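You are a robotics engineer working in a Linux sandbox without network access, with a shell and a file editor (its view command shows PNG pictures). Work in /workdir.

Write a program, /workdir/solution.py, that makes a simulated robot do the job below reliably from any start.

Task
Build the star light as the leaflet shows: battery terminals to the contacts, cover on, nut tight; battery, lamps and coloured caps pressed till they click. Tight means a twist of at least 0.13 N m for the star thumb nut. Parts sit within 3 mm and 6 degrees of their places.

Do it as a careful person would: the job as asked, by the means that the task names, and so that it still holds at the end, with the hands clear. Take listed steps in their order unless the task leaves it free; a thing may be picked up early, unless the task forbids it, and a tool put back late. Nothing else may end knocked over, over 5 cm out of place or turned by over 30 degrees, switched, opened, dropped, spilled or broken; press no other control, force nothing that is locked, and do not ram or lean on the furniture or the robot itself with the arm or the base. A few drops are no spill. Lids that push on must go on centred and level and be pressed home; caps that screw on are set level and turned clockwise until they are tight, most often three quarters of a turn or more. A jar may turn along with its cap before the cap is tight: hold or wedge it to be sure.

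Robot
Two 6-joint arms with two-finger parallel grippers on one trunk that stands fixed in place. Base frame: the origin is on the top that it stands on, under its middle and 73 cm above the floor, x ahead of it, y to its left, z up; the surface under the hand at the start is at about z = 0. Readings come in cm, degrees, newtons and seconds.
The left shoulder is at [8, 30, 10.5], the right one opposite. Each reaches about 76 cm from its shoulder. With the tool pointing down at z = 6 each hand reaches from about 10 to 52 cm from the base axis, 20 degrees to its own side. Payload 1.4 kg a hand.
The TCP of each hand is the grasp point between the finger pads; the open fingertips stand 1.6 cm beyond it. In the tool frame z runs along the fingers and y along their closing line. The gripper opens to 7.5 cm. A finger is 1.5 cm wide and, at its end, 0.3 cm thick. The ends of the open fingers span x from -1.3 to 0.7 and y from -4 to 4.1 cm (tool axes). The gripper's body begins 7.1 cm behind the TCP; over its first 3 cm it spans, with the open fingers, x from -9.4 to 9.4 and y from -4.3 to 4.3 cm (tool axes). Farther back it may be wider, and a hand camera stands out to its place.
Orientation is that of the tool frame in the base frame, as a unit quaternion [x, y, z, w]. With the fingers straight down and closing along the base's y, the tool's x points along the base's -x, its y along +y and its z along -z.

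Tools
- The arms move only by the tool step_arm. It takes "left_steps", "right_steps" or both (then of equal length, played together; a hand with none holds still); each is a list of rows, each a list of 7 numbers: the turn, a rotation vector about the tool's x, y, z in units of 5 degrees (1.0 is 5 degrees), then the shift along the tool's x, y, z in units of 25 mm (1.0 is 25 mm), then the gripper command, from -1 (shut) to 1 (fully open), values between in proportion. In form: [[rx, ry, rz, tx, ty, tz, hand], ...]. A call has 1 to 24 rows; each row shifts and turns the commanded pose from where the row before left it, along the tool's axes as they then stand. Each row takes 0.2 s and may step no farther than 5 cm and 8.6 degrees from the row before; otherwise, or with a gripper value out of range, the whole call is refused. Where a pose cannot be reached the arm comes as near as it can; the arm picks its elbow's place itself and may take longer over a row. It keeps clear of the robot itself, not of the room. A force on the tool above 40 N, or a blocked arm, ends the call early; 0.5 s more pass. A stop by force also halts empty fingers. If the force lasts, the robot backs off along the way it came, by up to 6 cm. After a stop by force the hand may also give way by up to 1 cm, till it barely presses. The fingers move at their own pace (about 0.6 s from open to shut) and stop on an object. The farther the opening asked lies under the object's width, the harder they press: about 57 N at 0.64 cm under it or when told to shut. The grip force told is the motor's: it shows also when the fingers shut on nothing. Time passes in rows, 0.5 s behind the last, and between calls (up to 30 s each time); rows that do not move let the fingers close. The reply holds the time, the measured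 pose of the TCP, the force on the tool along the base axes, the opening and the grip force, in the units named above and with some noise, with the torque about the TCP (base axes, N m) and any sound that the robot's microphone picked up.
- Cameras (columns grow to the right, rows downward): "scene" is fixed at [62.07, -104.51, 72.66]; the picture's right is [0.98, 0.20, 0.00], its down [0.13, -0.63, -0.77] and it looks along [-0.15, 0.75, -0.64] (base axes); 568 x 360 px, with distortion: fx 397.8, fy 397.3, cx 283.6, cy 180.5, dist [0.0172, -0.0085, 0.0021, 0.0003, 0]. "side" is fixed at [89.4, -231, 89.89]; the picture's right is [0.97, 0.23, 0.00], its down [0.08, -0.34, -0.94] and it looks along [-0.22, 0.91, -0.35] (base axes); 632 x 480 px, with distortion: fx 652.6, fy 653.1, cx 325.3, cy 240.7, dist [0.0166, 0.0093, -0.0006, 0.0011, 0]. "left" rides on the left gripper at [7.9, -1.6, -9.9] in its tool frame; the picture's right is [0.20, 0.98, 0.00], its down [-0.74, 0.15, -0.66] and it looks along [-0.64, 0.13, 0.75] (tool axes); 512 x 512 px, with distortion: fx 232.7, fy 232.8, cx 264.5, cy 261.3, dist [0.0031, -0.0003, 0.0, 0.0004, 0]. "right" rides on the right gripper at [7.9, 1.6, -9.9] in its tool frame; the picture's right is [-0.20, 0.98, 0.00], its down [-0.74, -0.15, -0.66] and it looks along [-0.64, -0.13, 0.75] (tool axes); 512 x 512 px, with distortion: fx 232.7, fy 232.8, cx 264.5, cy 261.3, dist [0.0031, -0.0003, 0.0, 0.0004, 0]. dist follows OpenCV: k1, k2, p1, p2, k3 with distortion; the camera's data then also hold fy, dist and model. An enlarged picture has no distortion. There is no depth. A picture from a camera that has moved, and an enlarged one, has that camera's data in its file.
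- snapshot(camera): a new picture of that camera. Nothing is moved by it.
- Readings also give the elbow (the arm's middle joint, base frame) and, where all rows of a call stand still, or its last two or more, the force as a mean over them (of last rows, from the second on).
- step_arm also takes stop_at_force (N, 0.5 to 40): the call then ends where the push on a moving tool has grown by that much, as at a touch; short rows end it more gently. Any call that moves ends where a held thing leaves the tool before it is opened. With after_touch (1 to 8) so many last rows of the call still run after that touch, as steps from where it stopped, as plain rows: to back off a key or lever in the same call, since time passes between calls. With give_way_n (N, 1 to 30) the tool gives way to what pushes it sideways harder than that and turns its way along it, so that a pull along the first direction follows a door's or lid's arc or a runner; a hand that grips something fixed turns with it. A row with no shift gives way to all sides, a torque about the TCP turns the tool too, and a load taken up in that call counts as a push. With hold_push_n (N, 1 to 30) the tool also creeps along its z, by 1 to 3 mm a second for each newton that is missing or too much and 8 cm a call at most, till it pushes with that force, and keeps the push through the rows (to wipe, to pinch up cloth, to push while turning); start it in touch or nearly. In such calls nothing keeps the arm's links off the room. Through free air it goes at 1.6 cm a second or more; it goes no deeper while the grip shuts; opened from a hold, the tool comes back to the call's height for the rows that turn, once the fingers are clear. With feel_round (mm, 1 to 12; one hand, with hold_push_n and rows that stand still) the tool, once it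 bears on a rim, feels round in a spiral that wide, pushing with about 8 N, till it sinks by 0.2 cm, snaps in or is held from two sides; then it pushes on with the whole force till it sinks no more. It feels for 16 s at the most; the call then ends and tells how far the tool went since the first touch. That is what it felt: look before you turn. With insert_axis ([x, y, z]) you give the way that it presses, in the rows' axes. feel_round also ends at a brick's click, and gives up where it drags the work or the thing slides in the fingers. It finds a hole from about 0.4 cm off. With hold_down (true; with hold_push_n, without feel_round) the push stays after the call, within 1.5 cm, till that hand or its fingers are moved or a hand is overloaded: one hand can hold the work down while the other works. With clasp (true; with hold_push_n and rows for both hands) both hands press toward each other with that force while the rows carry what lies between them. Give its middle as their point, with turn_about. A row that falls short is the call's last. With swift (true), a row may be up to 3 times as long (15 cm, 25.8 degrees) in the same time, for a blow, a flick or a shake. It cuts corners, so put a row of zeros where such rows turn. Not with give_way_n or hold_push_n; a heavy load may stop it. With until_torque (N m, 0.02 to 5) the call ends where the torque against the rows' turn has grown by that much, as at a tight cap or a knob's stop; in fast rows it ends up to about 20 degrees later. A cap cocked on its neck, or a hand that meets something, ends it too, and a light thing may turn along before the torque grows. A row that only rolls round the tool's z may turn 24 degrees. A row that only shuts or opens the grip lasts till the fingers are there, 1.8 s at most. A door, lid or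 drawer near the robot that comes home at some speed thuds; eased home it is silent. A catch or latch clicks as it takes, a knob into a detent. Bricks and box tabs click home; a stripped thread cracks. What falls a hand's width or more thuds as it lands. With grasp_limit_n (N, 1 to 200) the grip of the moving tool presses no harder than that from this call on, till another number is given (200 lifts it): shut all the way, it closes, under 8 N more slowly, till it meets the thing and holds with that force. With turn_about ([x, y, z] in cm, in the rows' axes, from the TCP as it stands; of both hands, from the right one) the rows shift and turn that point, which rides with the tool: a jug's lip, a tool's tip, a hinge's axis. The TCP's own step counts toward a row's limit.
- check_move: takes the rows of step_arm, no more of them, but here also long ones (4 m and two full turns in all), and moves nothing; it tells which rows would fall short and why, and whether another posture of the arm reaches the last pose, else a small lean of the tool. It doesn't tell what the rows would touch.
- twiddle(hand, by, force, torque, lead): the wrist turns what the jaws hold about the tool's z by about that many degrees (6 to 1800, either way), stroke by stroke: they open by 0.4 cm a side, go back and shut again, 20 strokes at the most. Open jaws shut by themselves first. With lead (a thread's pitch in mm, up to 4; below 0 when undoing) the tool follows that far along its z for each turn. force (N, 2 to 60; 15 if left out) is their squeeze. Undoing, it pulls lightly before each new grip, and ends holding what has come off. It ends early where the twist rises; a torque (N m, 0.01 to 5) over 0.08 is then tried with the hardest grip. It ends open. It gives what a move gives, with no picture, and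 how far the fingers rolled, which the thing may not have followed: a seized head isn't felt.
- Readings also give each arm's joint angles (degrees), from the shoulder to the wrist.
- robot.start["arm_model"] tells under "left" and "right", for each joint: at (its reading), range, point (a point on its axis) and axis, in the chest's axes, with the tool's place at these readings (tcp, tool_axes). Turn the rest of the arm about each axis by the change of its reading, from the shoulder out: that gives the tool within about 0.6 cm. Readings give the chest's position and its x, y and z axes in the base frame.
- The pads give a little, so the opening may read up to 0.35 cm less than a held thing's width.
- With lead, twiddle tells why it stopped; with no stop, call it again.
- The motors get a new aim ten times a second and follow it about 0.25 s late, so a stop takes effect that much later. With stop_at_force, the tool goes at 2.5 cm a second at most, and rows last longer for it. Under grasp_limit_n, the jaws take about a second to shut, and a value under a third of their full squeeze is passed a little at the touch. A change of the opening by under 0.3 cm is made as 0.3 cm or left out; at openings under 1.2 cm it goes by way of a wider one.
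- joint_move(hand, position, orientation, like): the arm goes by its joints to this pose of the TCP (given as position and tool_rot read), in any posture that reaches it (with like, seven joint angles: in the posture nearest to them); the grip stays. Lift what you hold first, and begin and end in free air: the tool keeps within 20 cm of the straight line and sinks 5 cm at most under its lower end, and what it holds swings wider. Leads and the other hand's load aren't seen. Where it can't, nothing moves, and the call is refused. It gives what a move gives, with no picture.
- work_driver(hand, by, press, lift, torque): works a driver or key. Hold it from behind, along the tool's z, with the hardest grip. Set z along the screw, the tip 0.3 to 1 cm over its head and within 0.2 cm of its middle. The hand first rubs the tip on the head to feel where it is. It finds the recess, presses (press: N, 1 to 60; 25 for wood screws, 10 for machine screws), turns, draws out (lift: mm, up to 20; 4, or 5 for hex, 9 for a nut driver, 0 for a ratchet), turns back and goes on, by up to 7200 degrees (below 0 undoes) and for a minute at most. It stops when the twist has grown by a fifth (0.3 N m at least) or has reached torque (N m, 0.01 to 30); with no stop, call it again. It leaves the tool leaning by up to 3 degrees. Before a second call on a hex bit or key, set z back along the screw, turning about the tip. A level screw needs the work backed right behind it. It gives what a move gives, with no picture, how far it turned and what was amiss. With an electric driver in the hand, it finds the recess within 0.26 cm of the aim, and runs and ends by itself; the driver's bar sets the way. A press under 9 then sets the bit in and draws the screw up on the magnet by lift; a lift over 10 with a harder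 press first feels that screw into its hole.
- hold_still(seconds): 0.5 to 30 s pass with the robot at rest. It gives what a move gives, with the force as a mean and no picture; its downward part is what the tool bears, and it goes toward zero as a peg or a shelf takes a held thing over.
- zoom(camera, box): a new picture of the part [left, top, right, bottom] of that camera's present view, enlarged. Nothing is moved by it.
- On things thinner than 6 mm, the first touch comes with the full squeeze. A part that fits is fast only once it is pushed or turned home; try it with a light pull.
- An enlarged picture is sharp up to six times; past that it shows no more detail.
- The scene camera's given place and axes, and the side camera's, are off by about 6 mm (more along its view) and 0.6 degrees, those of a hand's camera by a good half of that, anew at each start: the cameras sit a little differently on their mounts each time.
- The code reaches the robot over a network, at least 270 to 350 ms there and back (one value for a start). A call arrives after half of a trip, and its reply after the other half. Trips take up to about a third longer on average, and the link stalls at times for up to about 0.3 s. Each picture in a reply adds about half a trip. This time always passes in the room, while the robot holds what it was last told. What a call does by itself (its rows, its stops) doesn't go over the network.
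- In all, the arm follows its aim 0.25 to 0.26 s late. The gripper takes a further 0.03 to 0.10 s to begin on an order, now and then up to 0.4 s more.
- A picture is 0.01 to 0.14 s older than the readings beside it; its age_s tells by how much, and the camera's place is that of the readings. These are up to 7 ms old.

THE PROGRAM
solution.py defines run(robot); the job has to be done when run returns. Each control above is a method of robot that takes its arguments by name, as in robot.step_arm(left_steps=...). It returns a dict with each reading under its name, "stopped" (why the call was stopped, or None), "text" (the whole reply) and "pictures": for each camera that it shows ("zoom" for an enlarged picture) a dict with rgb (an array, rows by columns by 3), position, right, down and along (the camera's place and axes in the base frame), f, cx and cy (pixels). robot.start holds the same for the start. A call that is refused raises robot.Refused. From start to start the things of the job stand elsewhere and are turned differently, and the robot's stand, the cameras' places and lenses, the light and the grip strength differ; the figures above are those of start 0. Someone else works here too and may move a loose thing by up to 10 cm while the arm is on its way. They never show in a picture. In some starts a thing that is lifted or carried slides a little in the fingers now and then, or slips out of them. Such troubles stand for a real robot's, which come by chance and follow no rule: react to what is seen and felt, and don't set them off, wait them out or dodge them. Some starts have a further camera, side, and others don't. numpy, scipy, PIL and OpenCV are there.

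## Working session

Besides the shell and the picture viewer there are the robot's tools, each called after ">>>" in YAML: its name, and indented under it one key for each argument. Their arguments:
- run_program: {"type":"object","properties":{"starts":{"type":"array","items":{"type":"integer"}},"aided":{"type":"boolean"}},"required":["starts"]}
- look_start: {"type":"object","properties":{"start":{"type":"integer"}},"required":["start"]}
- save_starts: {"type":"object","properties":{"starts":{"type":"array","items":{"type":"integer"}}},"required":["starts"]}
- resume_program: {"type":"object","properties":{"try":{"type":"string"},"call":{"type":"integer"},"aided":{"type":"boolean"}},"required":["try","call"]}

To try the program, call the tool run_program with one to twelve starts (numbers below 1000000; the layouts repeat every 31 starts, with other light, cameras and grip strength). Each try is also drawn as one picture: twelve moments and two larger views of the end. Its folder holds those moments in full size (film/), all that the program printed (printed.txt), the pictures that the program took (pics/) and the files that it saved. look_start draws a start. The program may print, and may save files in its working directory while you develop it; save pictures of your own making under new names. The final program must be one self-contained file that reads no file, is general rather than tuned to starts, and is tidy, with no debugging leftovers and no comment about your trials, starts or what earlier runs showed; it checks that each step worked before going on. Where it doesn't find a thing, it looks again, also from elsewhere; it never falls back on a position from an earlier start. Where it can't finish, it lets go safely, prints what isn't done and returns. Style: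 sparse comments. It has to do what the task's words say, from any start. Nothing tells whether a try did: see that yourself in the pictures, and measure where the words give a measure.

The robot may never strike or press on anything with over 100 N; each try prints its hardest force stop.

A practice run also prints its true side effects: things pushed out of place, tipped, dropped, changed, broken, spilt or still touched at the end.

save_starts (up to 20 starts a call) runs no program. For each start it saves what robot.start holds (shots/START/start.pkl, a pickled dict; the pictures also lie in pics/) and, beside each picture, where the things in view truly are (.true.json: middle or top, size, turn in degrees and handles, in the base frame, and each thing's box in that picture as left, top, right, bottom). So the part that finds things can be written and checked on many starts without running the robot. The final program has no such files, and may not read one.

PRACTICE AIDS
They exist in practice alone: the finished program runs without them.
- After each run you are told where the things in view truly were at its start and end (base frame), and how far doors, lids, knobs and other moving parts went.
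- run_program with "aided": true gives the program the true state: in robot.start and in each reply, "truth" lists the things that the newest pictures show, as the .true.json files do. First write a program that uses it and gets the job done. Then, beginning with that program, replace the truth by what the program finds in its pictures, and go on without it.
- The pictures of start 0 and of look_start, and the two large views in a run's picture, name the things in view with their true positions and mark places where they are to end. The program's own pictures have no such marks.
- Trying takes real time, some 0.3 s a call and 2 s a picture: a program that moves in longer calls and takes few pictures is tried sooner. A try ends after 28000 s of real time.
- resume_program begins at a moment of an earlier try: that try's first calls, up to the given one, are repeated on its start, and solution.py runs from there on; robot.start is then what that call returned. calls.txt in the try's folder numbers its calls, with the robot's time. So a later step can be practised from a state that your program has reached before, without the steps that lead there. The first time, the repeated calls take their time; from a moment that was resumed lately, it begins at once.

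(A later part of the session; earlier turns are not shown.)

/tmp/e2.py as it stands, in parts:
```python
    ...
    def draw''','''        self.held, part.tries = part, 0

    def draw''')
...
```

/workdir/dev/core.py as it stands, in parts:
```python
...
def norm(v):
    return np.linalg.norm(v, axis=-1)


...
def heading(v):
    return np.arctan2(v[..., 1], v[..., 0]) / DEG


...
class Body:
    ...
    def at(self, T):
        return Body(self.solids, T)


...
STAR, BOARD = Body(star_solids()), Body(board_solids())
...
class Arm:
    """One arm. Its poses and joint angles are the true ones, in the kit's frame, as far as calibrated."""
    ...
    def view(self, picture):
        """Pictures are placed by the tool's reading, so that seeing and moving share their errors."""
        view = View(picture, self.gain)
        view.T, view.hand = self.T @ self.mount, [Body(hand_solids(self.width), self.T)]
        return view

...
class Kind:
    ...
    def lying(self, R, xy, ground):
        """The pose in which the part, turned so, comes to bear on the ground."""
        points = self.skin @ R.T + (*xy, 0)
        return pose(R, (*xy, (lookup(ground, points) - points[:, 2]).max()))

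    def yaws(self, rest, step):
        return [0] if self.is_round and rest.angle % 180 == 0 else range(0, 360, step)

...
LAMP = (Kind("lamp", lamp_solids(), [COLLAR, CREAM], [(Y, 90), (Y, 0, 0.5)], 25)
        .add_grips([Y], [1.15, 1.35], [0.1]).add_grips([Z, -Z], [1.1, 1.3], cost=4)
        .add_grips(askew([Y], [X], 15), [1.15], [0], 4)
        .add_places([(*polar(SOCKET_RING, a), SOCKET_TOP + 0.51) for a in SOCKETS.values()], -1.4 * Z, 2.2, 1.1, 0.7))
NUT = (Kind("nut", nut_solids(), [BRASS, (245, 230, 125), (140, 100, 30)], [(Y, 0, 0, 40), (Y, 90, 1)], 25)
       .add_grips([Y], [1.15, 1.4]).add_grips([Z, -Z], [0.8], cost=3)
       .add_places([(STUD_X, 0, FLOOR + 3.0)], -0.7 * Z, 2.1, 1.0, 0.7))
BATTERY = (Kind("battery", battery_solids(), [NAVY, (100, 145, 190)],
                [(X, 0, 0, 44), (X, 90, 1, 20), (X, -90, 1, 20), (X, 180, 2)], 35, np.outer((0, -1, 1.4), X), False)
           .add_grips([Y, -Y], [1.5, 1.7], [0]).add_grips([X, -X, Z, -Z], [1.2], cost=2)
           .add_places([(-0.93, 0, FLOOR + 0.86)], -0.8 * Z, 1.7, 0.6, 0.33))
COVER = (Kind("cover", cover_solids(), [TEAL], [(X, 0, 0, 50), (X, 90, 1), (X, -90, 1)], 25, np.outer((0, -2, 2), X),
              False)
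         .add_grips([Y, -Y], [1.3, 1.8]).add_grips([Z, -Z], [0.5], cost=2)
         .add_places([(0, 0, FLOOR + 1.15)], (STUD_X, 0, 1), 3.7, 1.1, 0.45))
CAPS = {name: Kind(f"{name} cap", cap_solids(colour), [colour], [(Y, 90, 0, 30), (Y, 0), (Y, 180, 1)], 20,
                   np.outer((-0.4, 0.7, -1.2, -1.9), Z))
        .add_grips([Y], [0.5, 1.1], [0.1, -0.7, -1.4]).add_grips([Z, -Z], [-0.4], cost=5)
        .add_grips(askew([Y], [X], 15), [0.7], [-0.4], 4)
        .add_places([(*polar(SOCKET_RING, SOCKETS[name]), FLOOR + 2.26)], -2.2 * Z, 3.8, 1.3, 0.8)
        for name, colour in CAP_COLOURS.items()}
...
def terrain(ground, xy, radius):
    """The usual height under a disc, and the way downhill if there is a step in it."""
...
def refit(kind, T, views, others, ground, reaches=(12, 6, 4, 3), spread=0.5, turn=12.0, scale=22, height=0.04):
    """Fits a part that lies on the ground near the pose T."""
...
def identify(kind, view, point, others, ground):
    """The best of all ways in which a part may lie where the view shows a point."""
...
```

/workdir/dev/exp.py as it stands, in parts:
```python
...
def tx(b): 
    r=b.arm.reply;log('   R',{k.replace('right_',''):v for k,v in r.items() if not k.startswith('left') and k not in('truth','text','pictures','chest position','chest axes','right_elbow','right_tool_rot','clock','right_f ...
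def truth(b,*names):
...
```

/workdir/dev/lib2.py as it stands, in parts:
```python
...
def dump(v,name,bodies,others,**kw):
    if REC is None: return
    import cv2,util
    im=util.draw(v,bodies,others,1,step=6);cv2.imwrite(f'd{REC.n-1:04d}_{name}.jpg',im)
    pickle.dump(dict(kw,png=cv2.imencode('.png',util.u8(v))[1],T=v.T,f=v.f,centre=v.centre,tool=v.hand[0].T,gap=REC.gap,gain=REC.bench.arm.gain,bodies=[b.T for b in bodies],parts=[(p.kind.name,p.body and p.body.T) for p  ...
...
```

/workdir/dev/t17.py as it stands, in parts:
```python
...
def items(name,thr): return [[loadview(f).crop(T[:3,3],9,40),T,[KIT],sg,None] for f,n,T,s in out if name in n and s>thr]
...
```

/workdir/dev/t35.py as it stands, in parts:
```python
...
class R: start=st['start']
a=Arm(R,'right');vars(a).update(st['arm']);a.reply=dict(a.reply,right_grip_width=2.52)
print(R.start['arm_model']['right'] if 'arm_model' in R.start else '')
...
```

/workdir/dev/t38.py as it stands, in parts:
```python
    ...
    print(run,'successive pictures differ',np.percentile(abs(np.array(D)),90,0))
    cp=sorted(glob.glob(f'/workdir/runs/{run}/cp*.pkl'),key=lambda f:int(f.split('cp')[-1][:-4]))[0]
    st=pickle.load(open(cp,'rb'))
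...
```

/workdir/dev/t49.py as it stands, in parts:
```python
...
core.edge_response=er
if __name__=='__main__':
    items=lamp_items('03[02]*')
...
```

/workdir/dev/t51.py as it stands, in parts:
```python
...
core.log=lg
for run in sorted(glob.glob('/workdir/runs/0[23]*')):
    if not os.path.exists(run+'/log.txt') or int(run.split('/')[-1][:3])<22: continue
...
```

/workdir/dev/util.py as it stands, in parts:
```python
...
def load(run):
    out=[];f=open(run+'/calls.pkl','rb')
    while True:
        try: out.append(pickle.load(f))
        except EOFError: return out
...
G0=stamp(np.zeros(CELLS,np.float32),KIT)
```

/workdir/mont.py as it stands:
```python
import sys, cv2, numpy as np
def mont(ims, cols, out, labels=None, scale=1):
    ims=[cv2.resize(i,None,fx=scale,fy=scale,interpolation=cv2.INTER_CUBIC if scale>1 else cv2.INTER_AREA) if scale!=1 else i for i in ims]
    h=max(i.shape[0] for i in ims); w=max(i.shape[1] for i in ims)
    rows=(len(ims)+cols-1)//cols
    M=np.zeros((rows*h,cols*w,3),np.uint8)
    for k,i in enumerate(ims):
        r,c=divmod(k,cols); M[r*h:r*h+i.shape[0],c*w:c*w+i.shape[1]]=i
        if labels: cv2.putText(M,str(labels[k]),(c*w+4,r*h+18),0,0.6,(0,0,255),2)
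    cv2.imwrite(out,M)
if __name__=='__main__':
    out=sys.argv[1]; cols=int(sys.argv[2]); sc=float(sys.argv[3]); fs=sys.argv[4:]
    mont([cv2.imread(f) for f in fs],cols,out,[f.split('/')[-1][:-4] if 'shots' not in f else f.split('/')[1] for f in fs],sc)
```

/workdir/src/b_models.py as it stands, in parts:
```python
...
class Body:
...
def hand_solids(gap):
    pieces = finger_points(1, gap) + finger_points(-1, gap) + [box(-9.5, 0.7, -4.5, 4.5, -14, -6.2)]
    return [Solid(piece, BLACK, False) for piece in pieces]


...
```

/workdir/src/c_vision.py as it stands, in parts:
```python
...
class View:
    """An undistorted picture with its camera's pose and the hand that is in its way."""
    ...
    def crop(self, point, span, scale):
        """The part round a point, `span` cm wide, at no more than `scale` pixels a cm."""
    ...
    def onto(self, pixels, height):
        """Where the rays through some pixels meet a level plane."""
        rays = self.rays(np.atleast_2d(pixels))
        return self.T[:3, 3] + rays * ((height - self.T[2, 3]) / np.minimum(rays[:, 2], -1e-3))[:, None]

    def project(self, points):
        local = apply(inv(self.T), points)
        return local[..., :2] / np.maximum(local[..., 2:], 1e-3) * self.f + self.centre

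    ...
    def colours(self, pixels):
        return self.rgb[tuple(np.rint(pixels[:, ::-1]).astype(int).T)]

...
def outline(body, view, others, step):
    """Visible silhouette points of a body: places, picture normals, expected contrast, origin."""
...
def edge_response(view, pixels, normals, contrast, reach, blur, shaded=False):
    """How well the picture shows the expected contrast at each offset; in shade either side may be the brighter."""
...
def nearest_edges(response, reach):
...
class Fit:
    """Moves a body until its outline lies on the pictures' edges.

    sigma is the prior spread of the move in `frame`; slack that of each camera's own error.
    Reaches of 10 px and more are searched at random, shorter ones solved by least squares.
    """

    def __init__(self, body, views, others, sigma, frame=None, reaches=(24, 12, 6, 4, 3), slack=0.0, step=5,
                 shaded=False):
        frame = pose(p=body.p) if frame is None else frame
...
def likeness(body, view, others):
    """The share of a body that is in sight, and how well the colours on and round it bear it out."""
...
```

View /workdir/m.png

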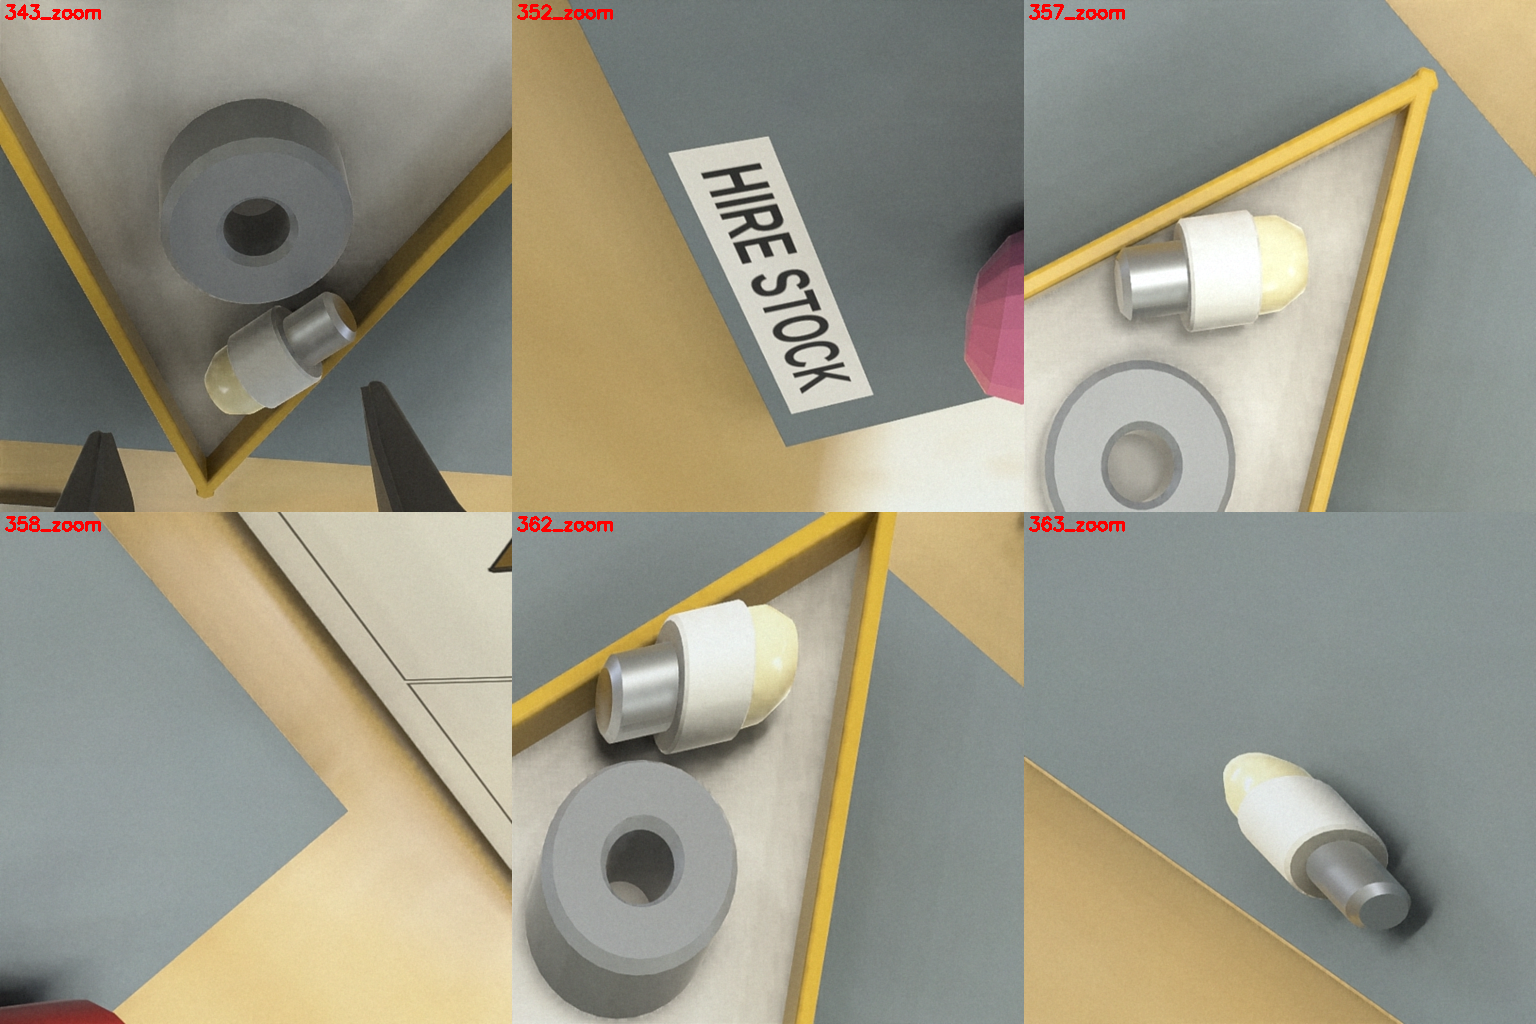

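```bash
cd /workdir && ls runs/030_start10 | head -20 | tr '\n' ' '; cat runs/030_start10/pics/357_zoom.json | head -c 600; echo; grep -c "cand lamp" runs/02[1-9]*/log.txt runs/03*/log.txt | tr '\n' ' '; du -sh runs; df -h /workdir | tail -1
```

```text
calls.pkl calls.txt cp115.pkl cp125.pkl cp259.pkl cp269.pkl cp294.pkl cp318.pkl cp332.pkl cp346.pkl cp357.pkl cp377.pkl cp397.pkl cp409.pkl cp423.pkl cp445.pkl cp455.pkl cp47.pkl cp478.pkl cp497.pkl {"position": [46.28, -12.39, 28.32], "right": [0.994, -0.0972, 0.0504], "down": [-0.1082, -0.9427, 0.3157], "along": [0.0168, -0.3192, -0.9475], "f": 1419.0, "cx": 70.4, "cy": 1043.0, "age_s": 0.051}
runs/021_start12/log.txt:14 runs/021_start3/log.txt:34 runs/021_start7/log.txt:19 runs/021_start9/log.txt:31 runs/022_start0/log.txt:18 runs/022_start1/log.txt:9 runs/022_start10/log.txt:9 runs/022_start15/log.txt:8 runs/022_start17/log.txt:12 runs/022_start2/log.txt:10 runs/022_start4/log.txt:11 runs/022_start6/log.txt:14 runs/023_start1/log.txt:10 runs/023_start10/log.txt:13 runs/023_start14/log.txt:22 runs/023_start2/log.txt:10 runs/024_start1/log.txt:0 runs/025_start1/log.txt:0 runs/026_start1/log.txt:0 runs/027_start1/log.txt:0 runs/028_start14/log.txt:0 runs/029_start14/log.txt:0 runs/030_start1/log.txt:9 runs/030_start10/log.txt:25 runs/030_start14/log.txt:21 runs/030_start15/log.txt:64 runs/030_start21/log.txt:13 runs/030_start4/log.txt:8 runs/031_start15/log.txt:0 runs/032_start10/log.txt:7 runs/032_start4/log.txt:7 3.5G	runs
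/dev/vda        252G  5.1G   77G   7% /
```

```bash
cd /workdir && cat > dev/t52.py <<'E'
from util import *
import re
def pics(run):
    out={}
    for f in glob.glob(run+'/pics/*.json'):
        c=json.load(open(f));out.setdefault((tuple(np.round(c['position'],1)),round(c['f']),round(c['cx']),round(c['cy'])),f[:-5]+'.png')
    return out
def rebuild(run,calls,P,n):
    cps=sorted(int(f.split('/cp')[-1][:-4]) for f in glob.glob(run+'/cp*.pkl'))
    if not cps: return None
    st=pickle.load(open(f"{run}/cp{min([c for c in cps if c>=n],default=cps[-1])}.pkl",'rb'))
    arm=Arm.__new__(Arm);vars(arm).update(st['arm'])
    arm.reply=[c[3] for c in calls if c[0]<=n and 'right_position' in c[3]][-1]
    c=[c for c in calls if c[0]==n][0][3]['pictures'];c=c.get('zoom',c.get('right'))
    if c is None: return None
    f=P.get((tuple(np.round(c['position'],1)),round(c['f']),round(c['cx']),round(c['cy'])))
    if not f: return None
    v=arm.view(dict(c,rgb=cv2.imread(f)[:,:,::-1]))
    prev=pickle.load(open(f"{run}/cp{max([c for c in cps if c<=n],default=cps[0])}.pkl",'rb'))
    kinds=(BATTERY, COVER, NUT, *[LAMP] * 5, *CAPS.values())
    return v,st.get('star',np.eye(4)),[(k.name,d['body']) for k,d in zip(kinds,prev['parts']) if d['body'] is not None and d.get('place') is not None]
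if __name__=='__main__':
    data=[]
    for run in sorted(glob.glob('/workdir/runs/0[23]*')):
        if int(run.split('/')[-1][:3])<22 or not os.path.exists(run+'/log.txt'): continue
        txt=open(run+'/log.txt').read();calls=load(run);P=pics(run)
        for m in re.finditer(r'\[(\d+) \d+s\] (?:cand lamp \[(.*?)\] \D+ (\S+)|confirm lamp (\S+) (\S+) \[.*?\] \[(.*?)\])',txt):
            n=int(m[1]);merit=float(m[3]) if m[3] else max(float(m[4]),float(m[5]))
            if '030_start15' in run and n>70: continue
            if not m[3] and merit>.45: continue
            r=rebuild(run,calls,P,n)
            if r is None: print('miss',run,n);continue
            v,star,placed=r;p=np.array((m[2] or m[6]).split(),float)
            c=v.crop(p,9,60)
            if c is None: continue
            data.append(dict(name=f"{run[14:].replace('_start','s')}:{n}",rgb=np.clip(c.rgb,0,255).astype(np.uint8),T=c.T,f=c.f,centre=c.centre,tool=v.hand[0].T,gap=[c for c in calls if c[0]<=n and 'right_position' in c[3]][-1][3]['right_grip_width'],star=star,placed=placed,p=p,merit=merit,cand=bool(m[3])))
    pickle.dump(data,open('/workdir/dev/lampset.pkl','wb'));print(len(data))
    ims=[]
    for i,d in enumerate(data):
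        im=cv2.resize(d['rgb'][:,:,::-1],(110,110),interpolation=cv2.INTER_AREA).copy();cv2.putText(im,f"{i} {d['merit']:.2f}",(1,11),0,.42,(0,0,255),1);ims.append(im)
    while len(ims)%16: ims.append(ims[0]*0)
    cv2.imwrite('/workdir/m.png',np.vstack([np.hstack(ims[i:i+16]) for i in range(0,len(ims),16)]))
E
cd dev && python3 t52.py | tail
```

```text
279
```

View /workdir/m.png

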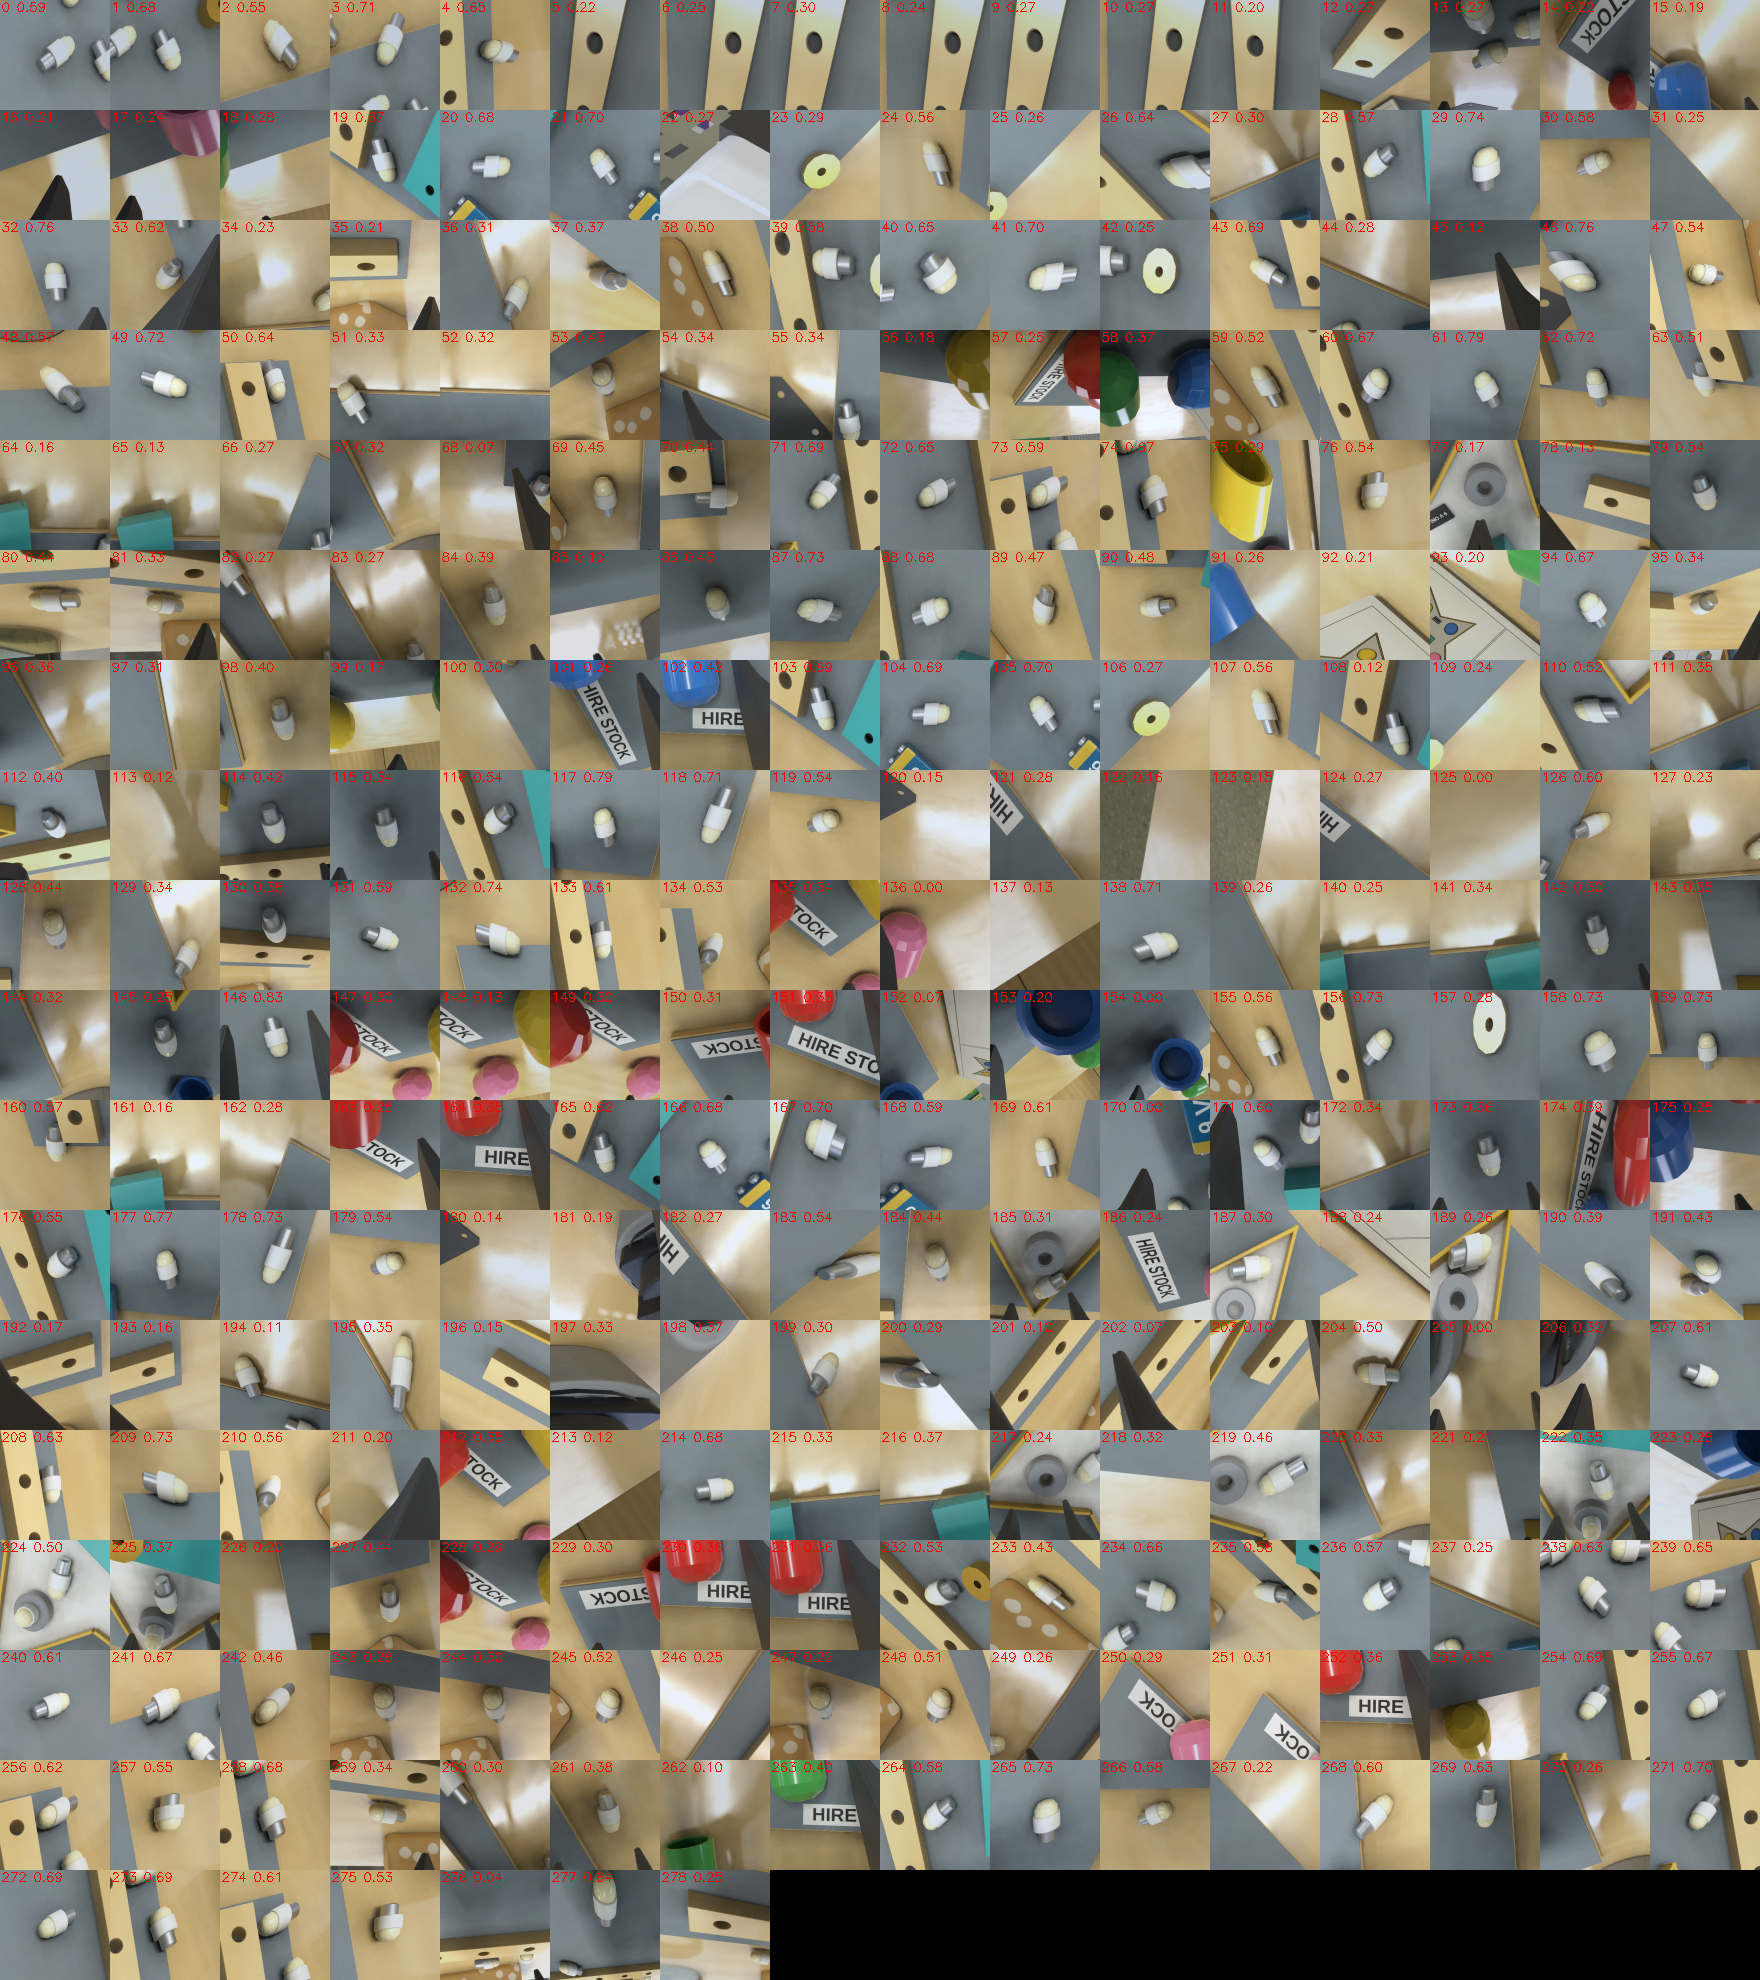

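```bash
cd /workdir && cat > dev/t53.py <<'E'
from util import *
def rg(s):
    o=[]
    for t in s.split():
        a,_,b=t.partition('-');o+=range(int(a),int(b or a)+1)
    return set(o)
POS=rg("0-4 13 19-21 24 26 28-30 32 33 37-41 43 46-50 53 59-63 69-74 76 79-81 84 86-90 94 95 98 103-105 107 110 112 114-119 126 128 130-134 138 142 145 146 155 156 158-160 165-169 171 173 176-179 183 184 187 189-191 195 199 200 204 207-210 214 219 222 224 225 227 232-236 238-245 247 248 254-259 261 264-266 268 269 271-275")
AMB=rg("36 51 55 108 129 185 194 217 276 277")
KINDS={k.name:k for k in [LAMP,NUT,BATTERY,COVER,*CAPS.values()]}
DATA=pickle.load(open('/workdir/dev/lampset.pkl','rb'))
def item(i):
    d=DATA[i];v=View.__new__(View);v.rgb,v.T,v.f,v.centre=d['rgb'].astype(np.float32),d['T'],d['f'],d['centre'];v.size=np.array(v.rgb.shape[1::-1]);v.hand=[Body(hand_solids(d['gap']),d['tool'])]
    return v,d['p'],[STAR.at(d['star']),BOARD]+[KINDS[k].shape.at(T) for k,T in d['placed']]
USE=[i for i in range(len(DATA)) if i not in AMB and (i not in POS or DATA[i]['merit']<.56 or i%4==0)]
def report(tag,m):
    p=sorted((round(float(v),2),i) for i,v in m.items() if i in POS);n=sorted(((round(float(v),2),i) for i,v in m.items() if i not in POS),reverse=True)
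    auc=np.mean([a[0]>b[0] for a in p for b in n])
    print(tag,f'auc {auc:.4f} med {np.median([a[0] for a in p]):.2f}','\n  pos',' '.join(f'{a}#{i}' for a,i in p[:16]),'\n  neg',' '.join(f'{a}#{i}' for a,i in n[:12]),flush=True)
def one(i):
    v,p,o=item(i);f=identify(LAMP,v,p,o,G0);return i,(f.merit,f.support,f.T)
def runall(fn=one):
    import multiprocessing as mp
    with mp.Pool(2) as P: return dict(P.map(fn,USE))
if __name__=='__main__':
    report('logged',{i:DATA[i]['merit'] for i in USE})
    r=runall();report('new',{i:a[0] for i,a in r.items()});report('new support',{i:a[1] for i,a in r.items()})
    old=core.edge_response;core.edge_response=lambda v,p,n,c,r,b,s=False: old(v,p,n,c,r,b,True)
    r=runall();report('shaded',{i:a[0] for i,a in r.items()});report('shaded support',{i:a[1] for i,a in r.items()})
    pickle.dump(r,open('/workdir/dev/lampfit.pkl','wb'))
E
cd dev && time python3 t53.py
```

```text
logged auc 0.9361 med 0.50 
  pos 0.22#247 0.25#145 0.26#189 0.27#13 0.28#243 0.29#200 0.3#142 0.3#187 0.3#199 0.3#244 0.33#81 0.34#95 0.34#115 0.34#259 0.35#195 0.35#222 
  neg 0.42#102 0.4#263 0.39#174 0.37#216 0.37#198 0.37#58 0.36#252 0.36#231 0.36#230 0.36#96 0.35#253 0.35#212
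new auc 0.9372 med 0.55 
  pos 0.2#190 0.25#247 0.26#195 0.28#187 0.3#13 0.3#199 0.3#200 0.3#261 0.31#189 0.32#219 0.33#84 0.33#130 0.33#145 0.34#224 0.34#233 0.34#243 
  neg 0.44#198 0.43#99 0.41#174 0.4#97 0.37#252 0.36#221 0.36#109 0.36#25 0.35#263 0.35#253 0.35#149 0.35#135
new support auc 0.9076 med 0.48 
  pos 0.14#189 0.14#190 0.15#261 0.16#222 0.17#84 0.17#187 0.18#200 0.19#98 0.19#199 0.19#225 0.22#195 0.22#233 0.25#224 0.26#227 0.28#130 0.28#247 
  neg 0.35#278 0.35#251 0.34#263 0.34#174 0.34#99 0.33#252 0.33#16 0.32#250 0.32#151 0.3#253 0.3#197 0.29#57
shaded auc 0.9618 med 0.58 
  pos 0.24#190 0.27#195 0.28#247 0.32#199 0.33#189 0.33#233 0.34#13 0.36#200 0.37#38 0.37#187 0.37#243 0.38#145 0.38#261 0.39#81 0.39#134 0.39#244 
  neg 0.48#198 0.45#174 0.44#149 0.44#99 0.39#252 0.39#97 0.38#140 0.36#263 0.36#253 0.36#216 0.36#109 0.36#54
shaded support auc 0.9546 med 0.52 
  pos 0.17#195 0.19#189 0.21#134 0.23#199 0.23#261 0.26#84 0.28#233 0.29#38 0.29#187 0.3#200 0.35#80 0.35#219 0.35#247 0.36#190 0.37#204 0.39#98 
  neg 0.43#35 0.41#174 0.39#251 0.39#57 0.37#102 0.36#250 0.36#149 0.36#99 0.35#278 0.34#164 0.34#14 0.33#253
real	2m15.693s
user	4m21.403s
sys	0m0.323s
```

```bash
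cd /workdir && cat > dev/t54.py <<'E'
from t53 import *
def show(r,ids,cols=8):
    ims=[]
    for i in ids:
        v,p,o=item(i);T=r[i][2];c=v.crop(p,6.5,99) or v;im=draw(c,[LAMP.shape.at(T)],o,220/c.size[0],step=4);im=cv2.resize(im,(220,220));cv2.putText(im,f"{i} {r[i][0]:.2f} {r[i][1]:.2f}",(1,13),0,.5,(0,0,255),1);ims.append(im)
    while len(ims)%cols: ims.append(ims[0]*0)
    cv2.imwrite('/workdir/m.png',np.vstack([np.hstack(ims[i:i+cols]) for i in range(0,len(ims),cols)]))
def worst(r): return sorted((i for i in r if i in POS),key=lambda i:r[i][0])[:24]+sorted((i for i in r if i not in POS),key=lambda i:-r[i][0])[:8]
if __name__=='__main__':
    r=pickle.load(open('/workdir/dev/lampfit.pkl','rb'));show(r,worst(r))
E
cd dev && python3 t54.py
```

```text
(no output)
```

View /workdir/m.png

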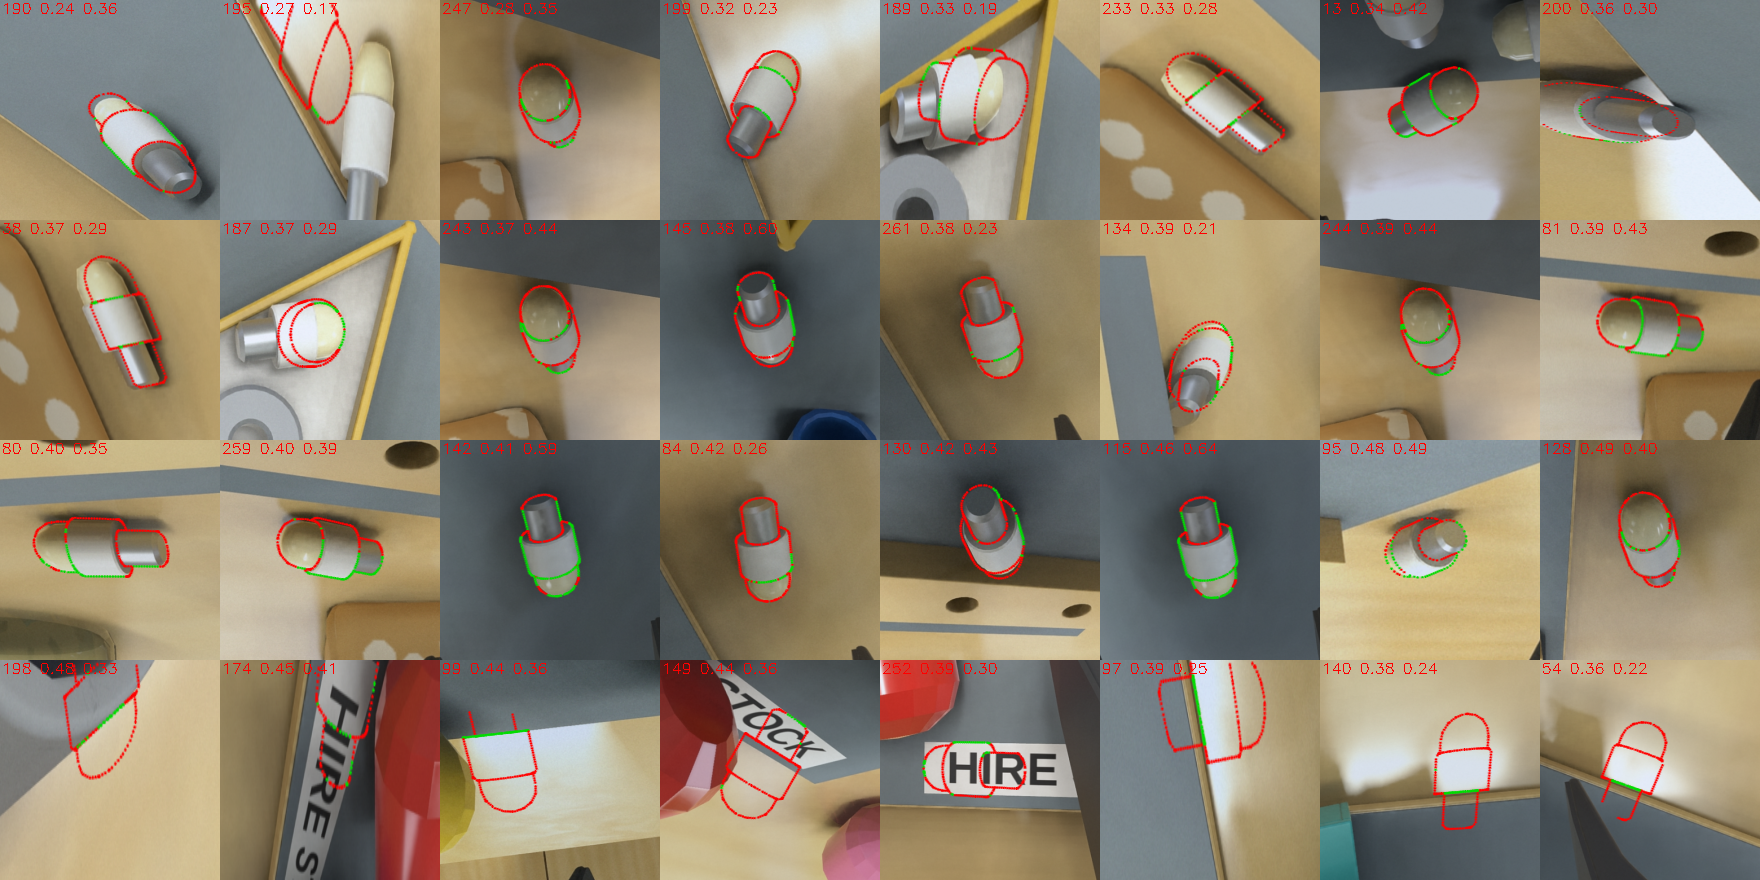

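```bash
cd /workdir && cat > dev/t55.py <<'E'
from t54 import *
old=core.edge_response;core.edge_response=lambda v,p,n,c,r,b,s=False: old(v,p,n,c,r,b,True)
def one(i):
    view,point,others=item(i);kind,ground=LAMP,G0
    scale, pixel, fits = 31 / kind.radius ** 0.8, view.project(point), []
    level, downhill = terrain(ground, point[:2], kind.radius + 0.3)
    leans = [np.eye(3)] if downhill is None else rot(np.cross(Z, downhill), np.array([0, 20, 48]))
    for rest, lean,off in itertools.product(kind.rests, leans,(0,.9)):
        for yaw in kind.yaws(rest, 30):
            R = lean @ rot(Z, yaw) @ rot(rest.axis, rest.angle)
            low = level - (kind.skin @ R[2]).min()
            T = kind.lying(R, view.onto(pixel, low+off*R[2,2])[0, :2]-off*R[:2,2], ground)
            T[:3, 3] = view.onto(pixel, min(T[2, 3], low + 0.5)+off*R[2,2])[0]-off*R[:,2]
            fits.append(refit(kind, T, [view], others, ground, (20, 10, 5, 3), 0.25 * kind.radius + 0.2, 15, scale));fits[-1].off=off
    fits.sort(key=lambda fit: -fit.merit)
    F=[(refit(kind, fit.T, [view], others, ground, (10, 5, 4, 3), 0.2, 6, 1.5 * scale,.15),fit.off) for fit in fits[:8]]
    return i,[(f.merit,f.support,f.T,o) for f,o in F]
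if __name__=='__main__':
    r=runall(one);pickle.dump(r,open('/workdir/dev/lampfit2.pkl','wb'))
    b={i:max(a,key=lambda x:x[0]) for i,a in r.items()};report('off',{i:a[0] for i,a in b.items()});show(b,worst(b))
E
cd dev && time python3 t55.py
```

```text
off auc 0.9744 med 0.59 
  pos 0.28#247 0.32#199 0.34#13 0.34#233 0.38#38 0.38#200 0.38#243 0.39#81 0.39#195 0.39#244 0.4#80 0.4#259 0.4#261 0.41#84 0.42#142 0.42#145 
  neg 0.5#198 0.45#174 0.44#149 0.44#99 0.42#58 0.41#211 0.39#252 0.39#212 0.39#147 0.39#140 0.39#97 0.38#230
real	2m4.038s
user	4m1.037s
sys	0m0.258s
```

```bash
cd /workdir && cat > dev/t56.py <<'E'
from t54 import *
R=pickle.load(open('/workdir/dev/lampfit2.pkl','rb'))
def feats(i):
    v,p,o=item(i);out=[]
    for m,s,T,off in R[i]:
        body=LAMP.shape.at(T);d={'merit':m,'sup':s,'T':T}
        for sc in (16,24):
            c=v.crop(T[:3,3],8,sc)
            if c is None: d=None;break
            P,n,con,org=outline(body,c,o,2)
            if len(P)<8: d=None;break
            px=c.project(P)
            # orientation agreement
            g=cv2.GaussianBlur(c.features*np.float32([1.5,1,1]),(0,0),.8);gx,gy=cv2.Sobel(g,cv2.CV_32F,1,0,ksize=3)/8,cv2.Sobel(g,cv2.CV_32F,0,1,ksize=3)/8
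            at=(px[:,None]+np.arange(-3,4)[None,:,None]*n[:,None]).astype(np.float32)
            GX,GY=(cv2.remap(a,at[...,0],at[...,1],cv2.INTER_LINEAR,borderMode=cv2.BORDER_REPLICATE) for a in(gx,gy))
            al=norm(GX*n[:,None,None,0]+GY*n[:,None,None,1]);ac=norm(-GX*n[:,None,None,1]+GY*n[:,None,None,0])
            br=np.median(c.colours(px))/170
            f,w=nearest_edges(edge_response(c,px,n,con,3,1.1,True),3)
            d[sc]=dict(n=n,org=org[:,0],al=al,ac=ac,br=br,f=f,w=w,px=px)
        if d is None: continue
        d['share'],d['agree']=likeness(body,v.crop(T[:3,3],8,33),o);out.append(d)
    return i,out
if __name__=='__main__':
    r=runall(feats);pickle.dump(r,open('/workdir/dev/lampfeat.pkl','wb'))
E
cat > dev/t57.py <<'E'
from t54 import *
r=pickle.load(open('/workdir/dev/lampfeat.pkl','rb'))
def ev(tag,fn):
    b={i:max([(fn(d),d['sup'],d['T']) for d in a] or [(0,0,np.eye(4))],key=lambda x:x[0]) for i,a in r.items()};report(tag,{i:x[0] for i,x in b.items()});return b
def bins(e,w,k=6):
    a=(heading(e['n'])%360*k/360).astype(int);return np.array([w[a==j].mean() if (a==j).sum()>1 else 0 for j in range(k)])
def W(e): return e['w']/(1+(e['f']/1.2)**2)**2
def O(e,t=2.0):
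    al,ac=e['al'],e['ac'];pk=al[:,2:5].max(1);j=al[:,2:5].argmax(1)+2;i=np.arange(len(al))
    side=(al[i,j-2]+al[i,j+2])/2
    return np.clip((pk-side-1.5*ac[i,j])/(t*e['br']),0,1)
if __name__=='__main__':
  for sc in (16,24):
    ev(f'W{sc}',lambda d:W(d[sc]).mean())
    ev(f'Wbins{sc}',lambda d:np.sqrt(bins(d[sc],W(d[sc]))).mean()**2)
    ev(f'O{sc}',lambda d:O(d[sc]).mean())
    ev(f'Obins{sc}',lambda d:np.sqrt(bins(d[sc],O(d[sc]))).mean()**2)
E
cd dev && python3 t56.py && python3 t57.py | cut -c1-150
```

```text
W16 auc 0.9592 med 0.58 
  pos 0.31#199 0.32#200 0.35#195 0.35#247 0.37#261 0.39#84 0.4#80 0.43#233 0.45#38 0.45#259 0.46#81 0.46#98 0.47#69 0.47#204 0.48#13 0.48#243 
  neg 0.55#174 0.55#164 0.54#263 0.53#231 0.52#252 0.52#102 0.51#230 0.51#75 0.5#151 0.48#229 0.48#163 0.48#149
Wbins16 auc 0.9145 med 0.44 
  pos 0.19#247 0.23#80 0.23#200 0.24#81 0.26#199 0.26#259 0.27#128 0.27#243 0.27#244 0.28#69 0.28#184 0.28#275 0.29#76 0.3#257 0.3#261 0.31#98 
  neg 0.51#263 0.51#231 0.5#252 0.5#164 0.48#230 0.48#149 0.46#151 0.46#102 0.45#212 0.45#186 0.45#135 0.45#101
O16 auc 0.9720 med 0.67 
  pos 0.31#233 0.35#38 0.46#195 0.49#37 0.5#187 0.51#247 0.52#24 0.52#63 0.52#80 0.54#134 0.54#224 0.54#243 0.55#13 0.55#244 0.56#59 0.58#81 
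  neg 0.64#230 0.64#102 0.58#174 0.58#164 0.56#229 0.56#135 0.55#252 0.55#151 0.54#212 0.54#163 0.53#263 0.53#250
Obins16 auc 0.9646 med 0.59 
  pos 0.25#233 0.29#63 0.29#208 0.31#168 0.33#200 0.34#38 0.37#134 0.39#236 0.4#187 0.41#24 0.42#2 0.43#79 0.44#173 0.44#199 0.44#240 0.45#0 
  neg 0.61#102 0.57#230 0.52#135 0.5#252 0.49#231 0.49#229 0.48#212 0.48#151 0.46#164 0.46#163 0.45#263 0.39#149
W24 auc 0.9672 med 0.57 
  pos 0.24#199 0.3#84 0.3#195 0.3#200 0.3#261 0.35#233 0.37#38 0.37#247 0.38#80 0.4#204 0.43#98 0.43#259 0.45#13 0.45#69 0.45#81 0.45#243 
  neg 0.49#174 0.44#231 0.43#252 0.43#230 0.43#164 0.43#75 0.42#263 0.42#211 0.42#149 0.42#102 0.4#151 0.4#57
Wbins24 auc 0.9391 med 0.46 
  pos 0.19#247 0.2#199 0.2#200 0.21#80 0.23#81 0.23#195 0.23#261 0.24#259 0.25#69 0.26#128 0.26#243 0.26#244 0.26#275 0.27#59 0.27#84 0.27#184 
  neg 0.42#231 0.42#164 0.42#149 0.4#186 0.4#151 0.39#252 0.38#263 0.38#230 0.38#102 0.36#147 0.36#135 0.35#212
O24 auc 0.9870 med 0.75 
  pos 0.27#233 0.36#38 0.42#195 0.51#80 0.52#199 0.55#37 0.58#259 0.6#247 0.61#63 0.61#187 0.62#200 0.64#13 0.64#81 0.64#104 0.65#70 0.65#208 
  neg 0.57#164 0.52#250 0.51#252 0.51#230 0.5#263 0.5#135 0.49#231 0.49#229 0.49#163 0.49#75 0.48#150 0.48#102
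Obins24 auc 0.9889 med 0.69 
  pos 0.23#38 0.27#233 0.29#63 0.4#195 0.41#160 0.41#199 0.47#200 0.49#24 0.49#134 0.49#259 0.5#37 0.51#80 0.52#115 0.53#70 0.53#240 0.55#59 
  neg 0.5#230 0.47#252 0.47#135 0.46#163 0.45#231 0.45#164 0.45#102 0.44#263 0.43#229 0.43#212 0.41#186 0.41#151
```

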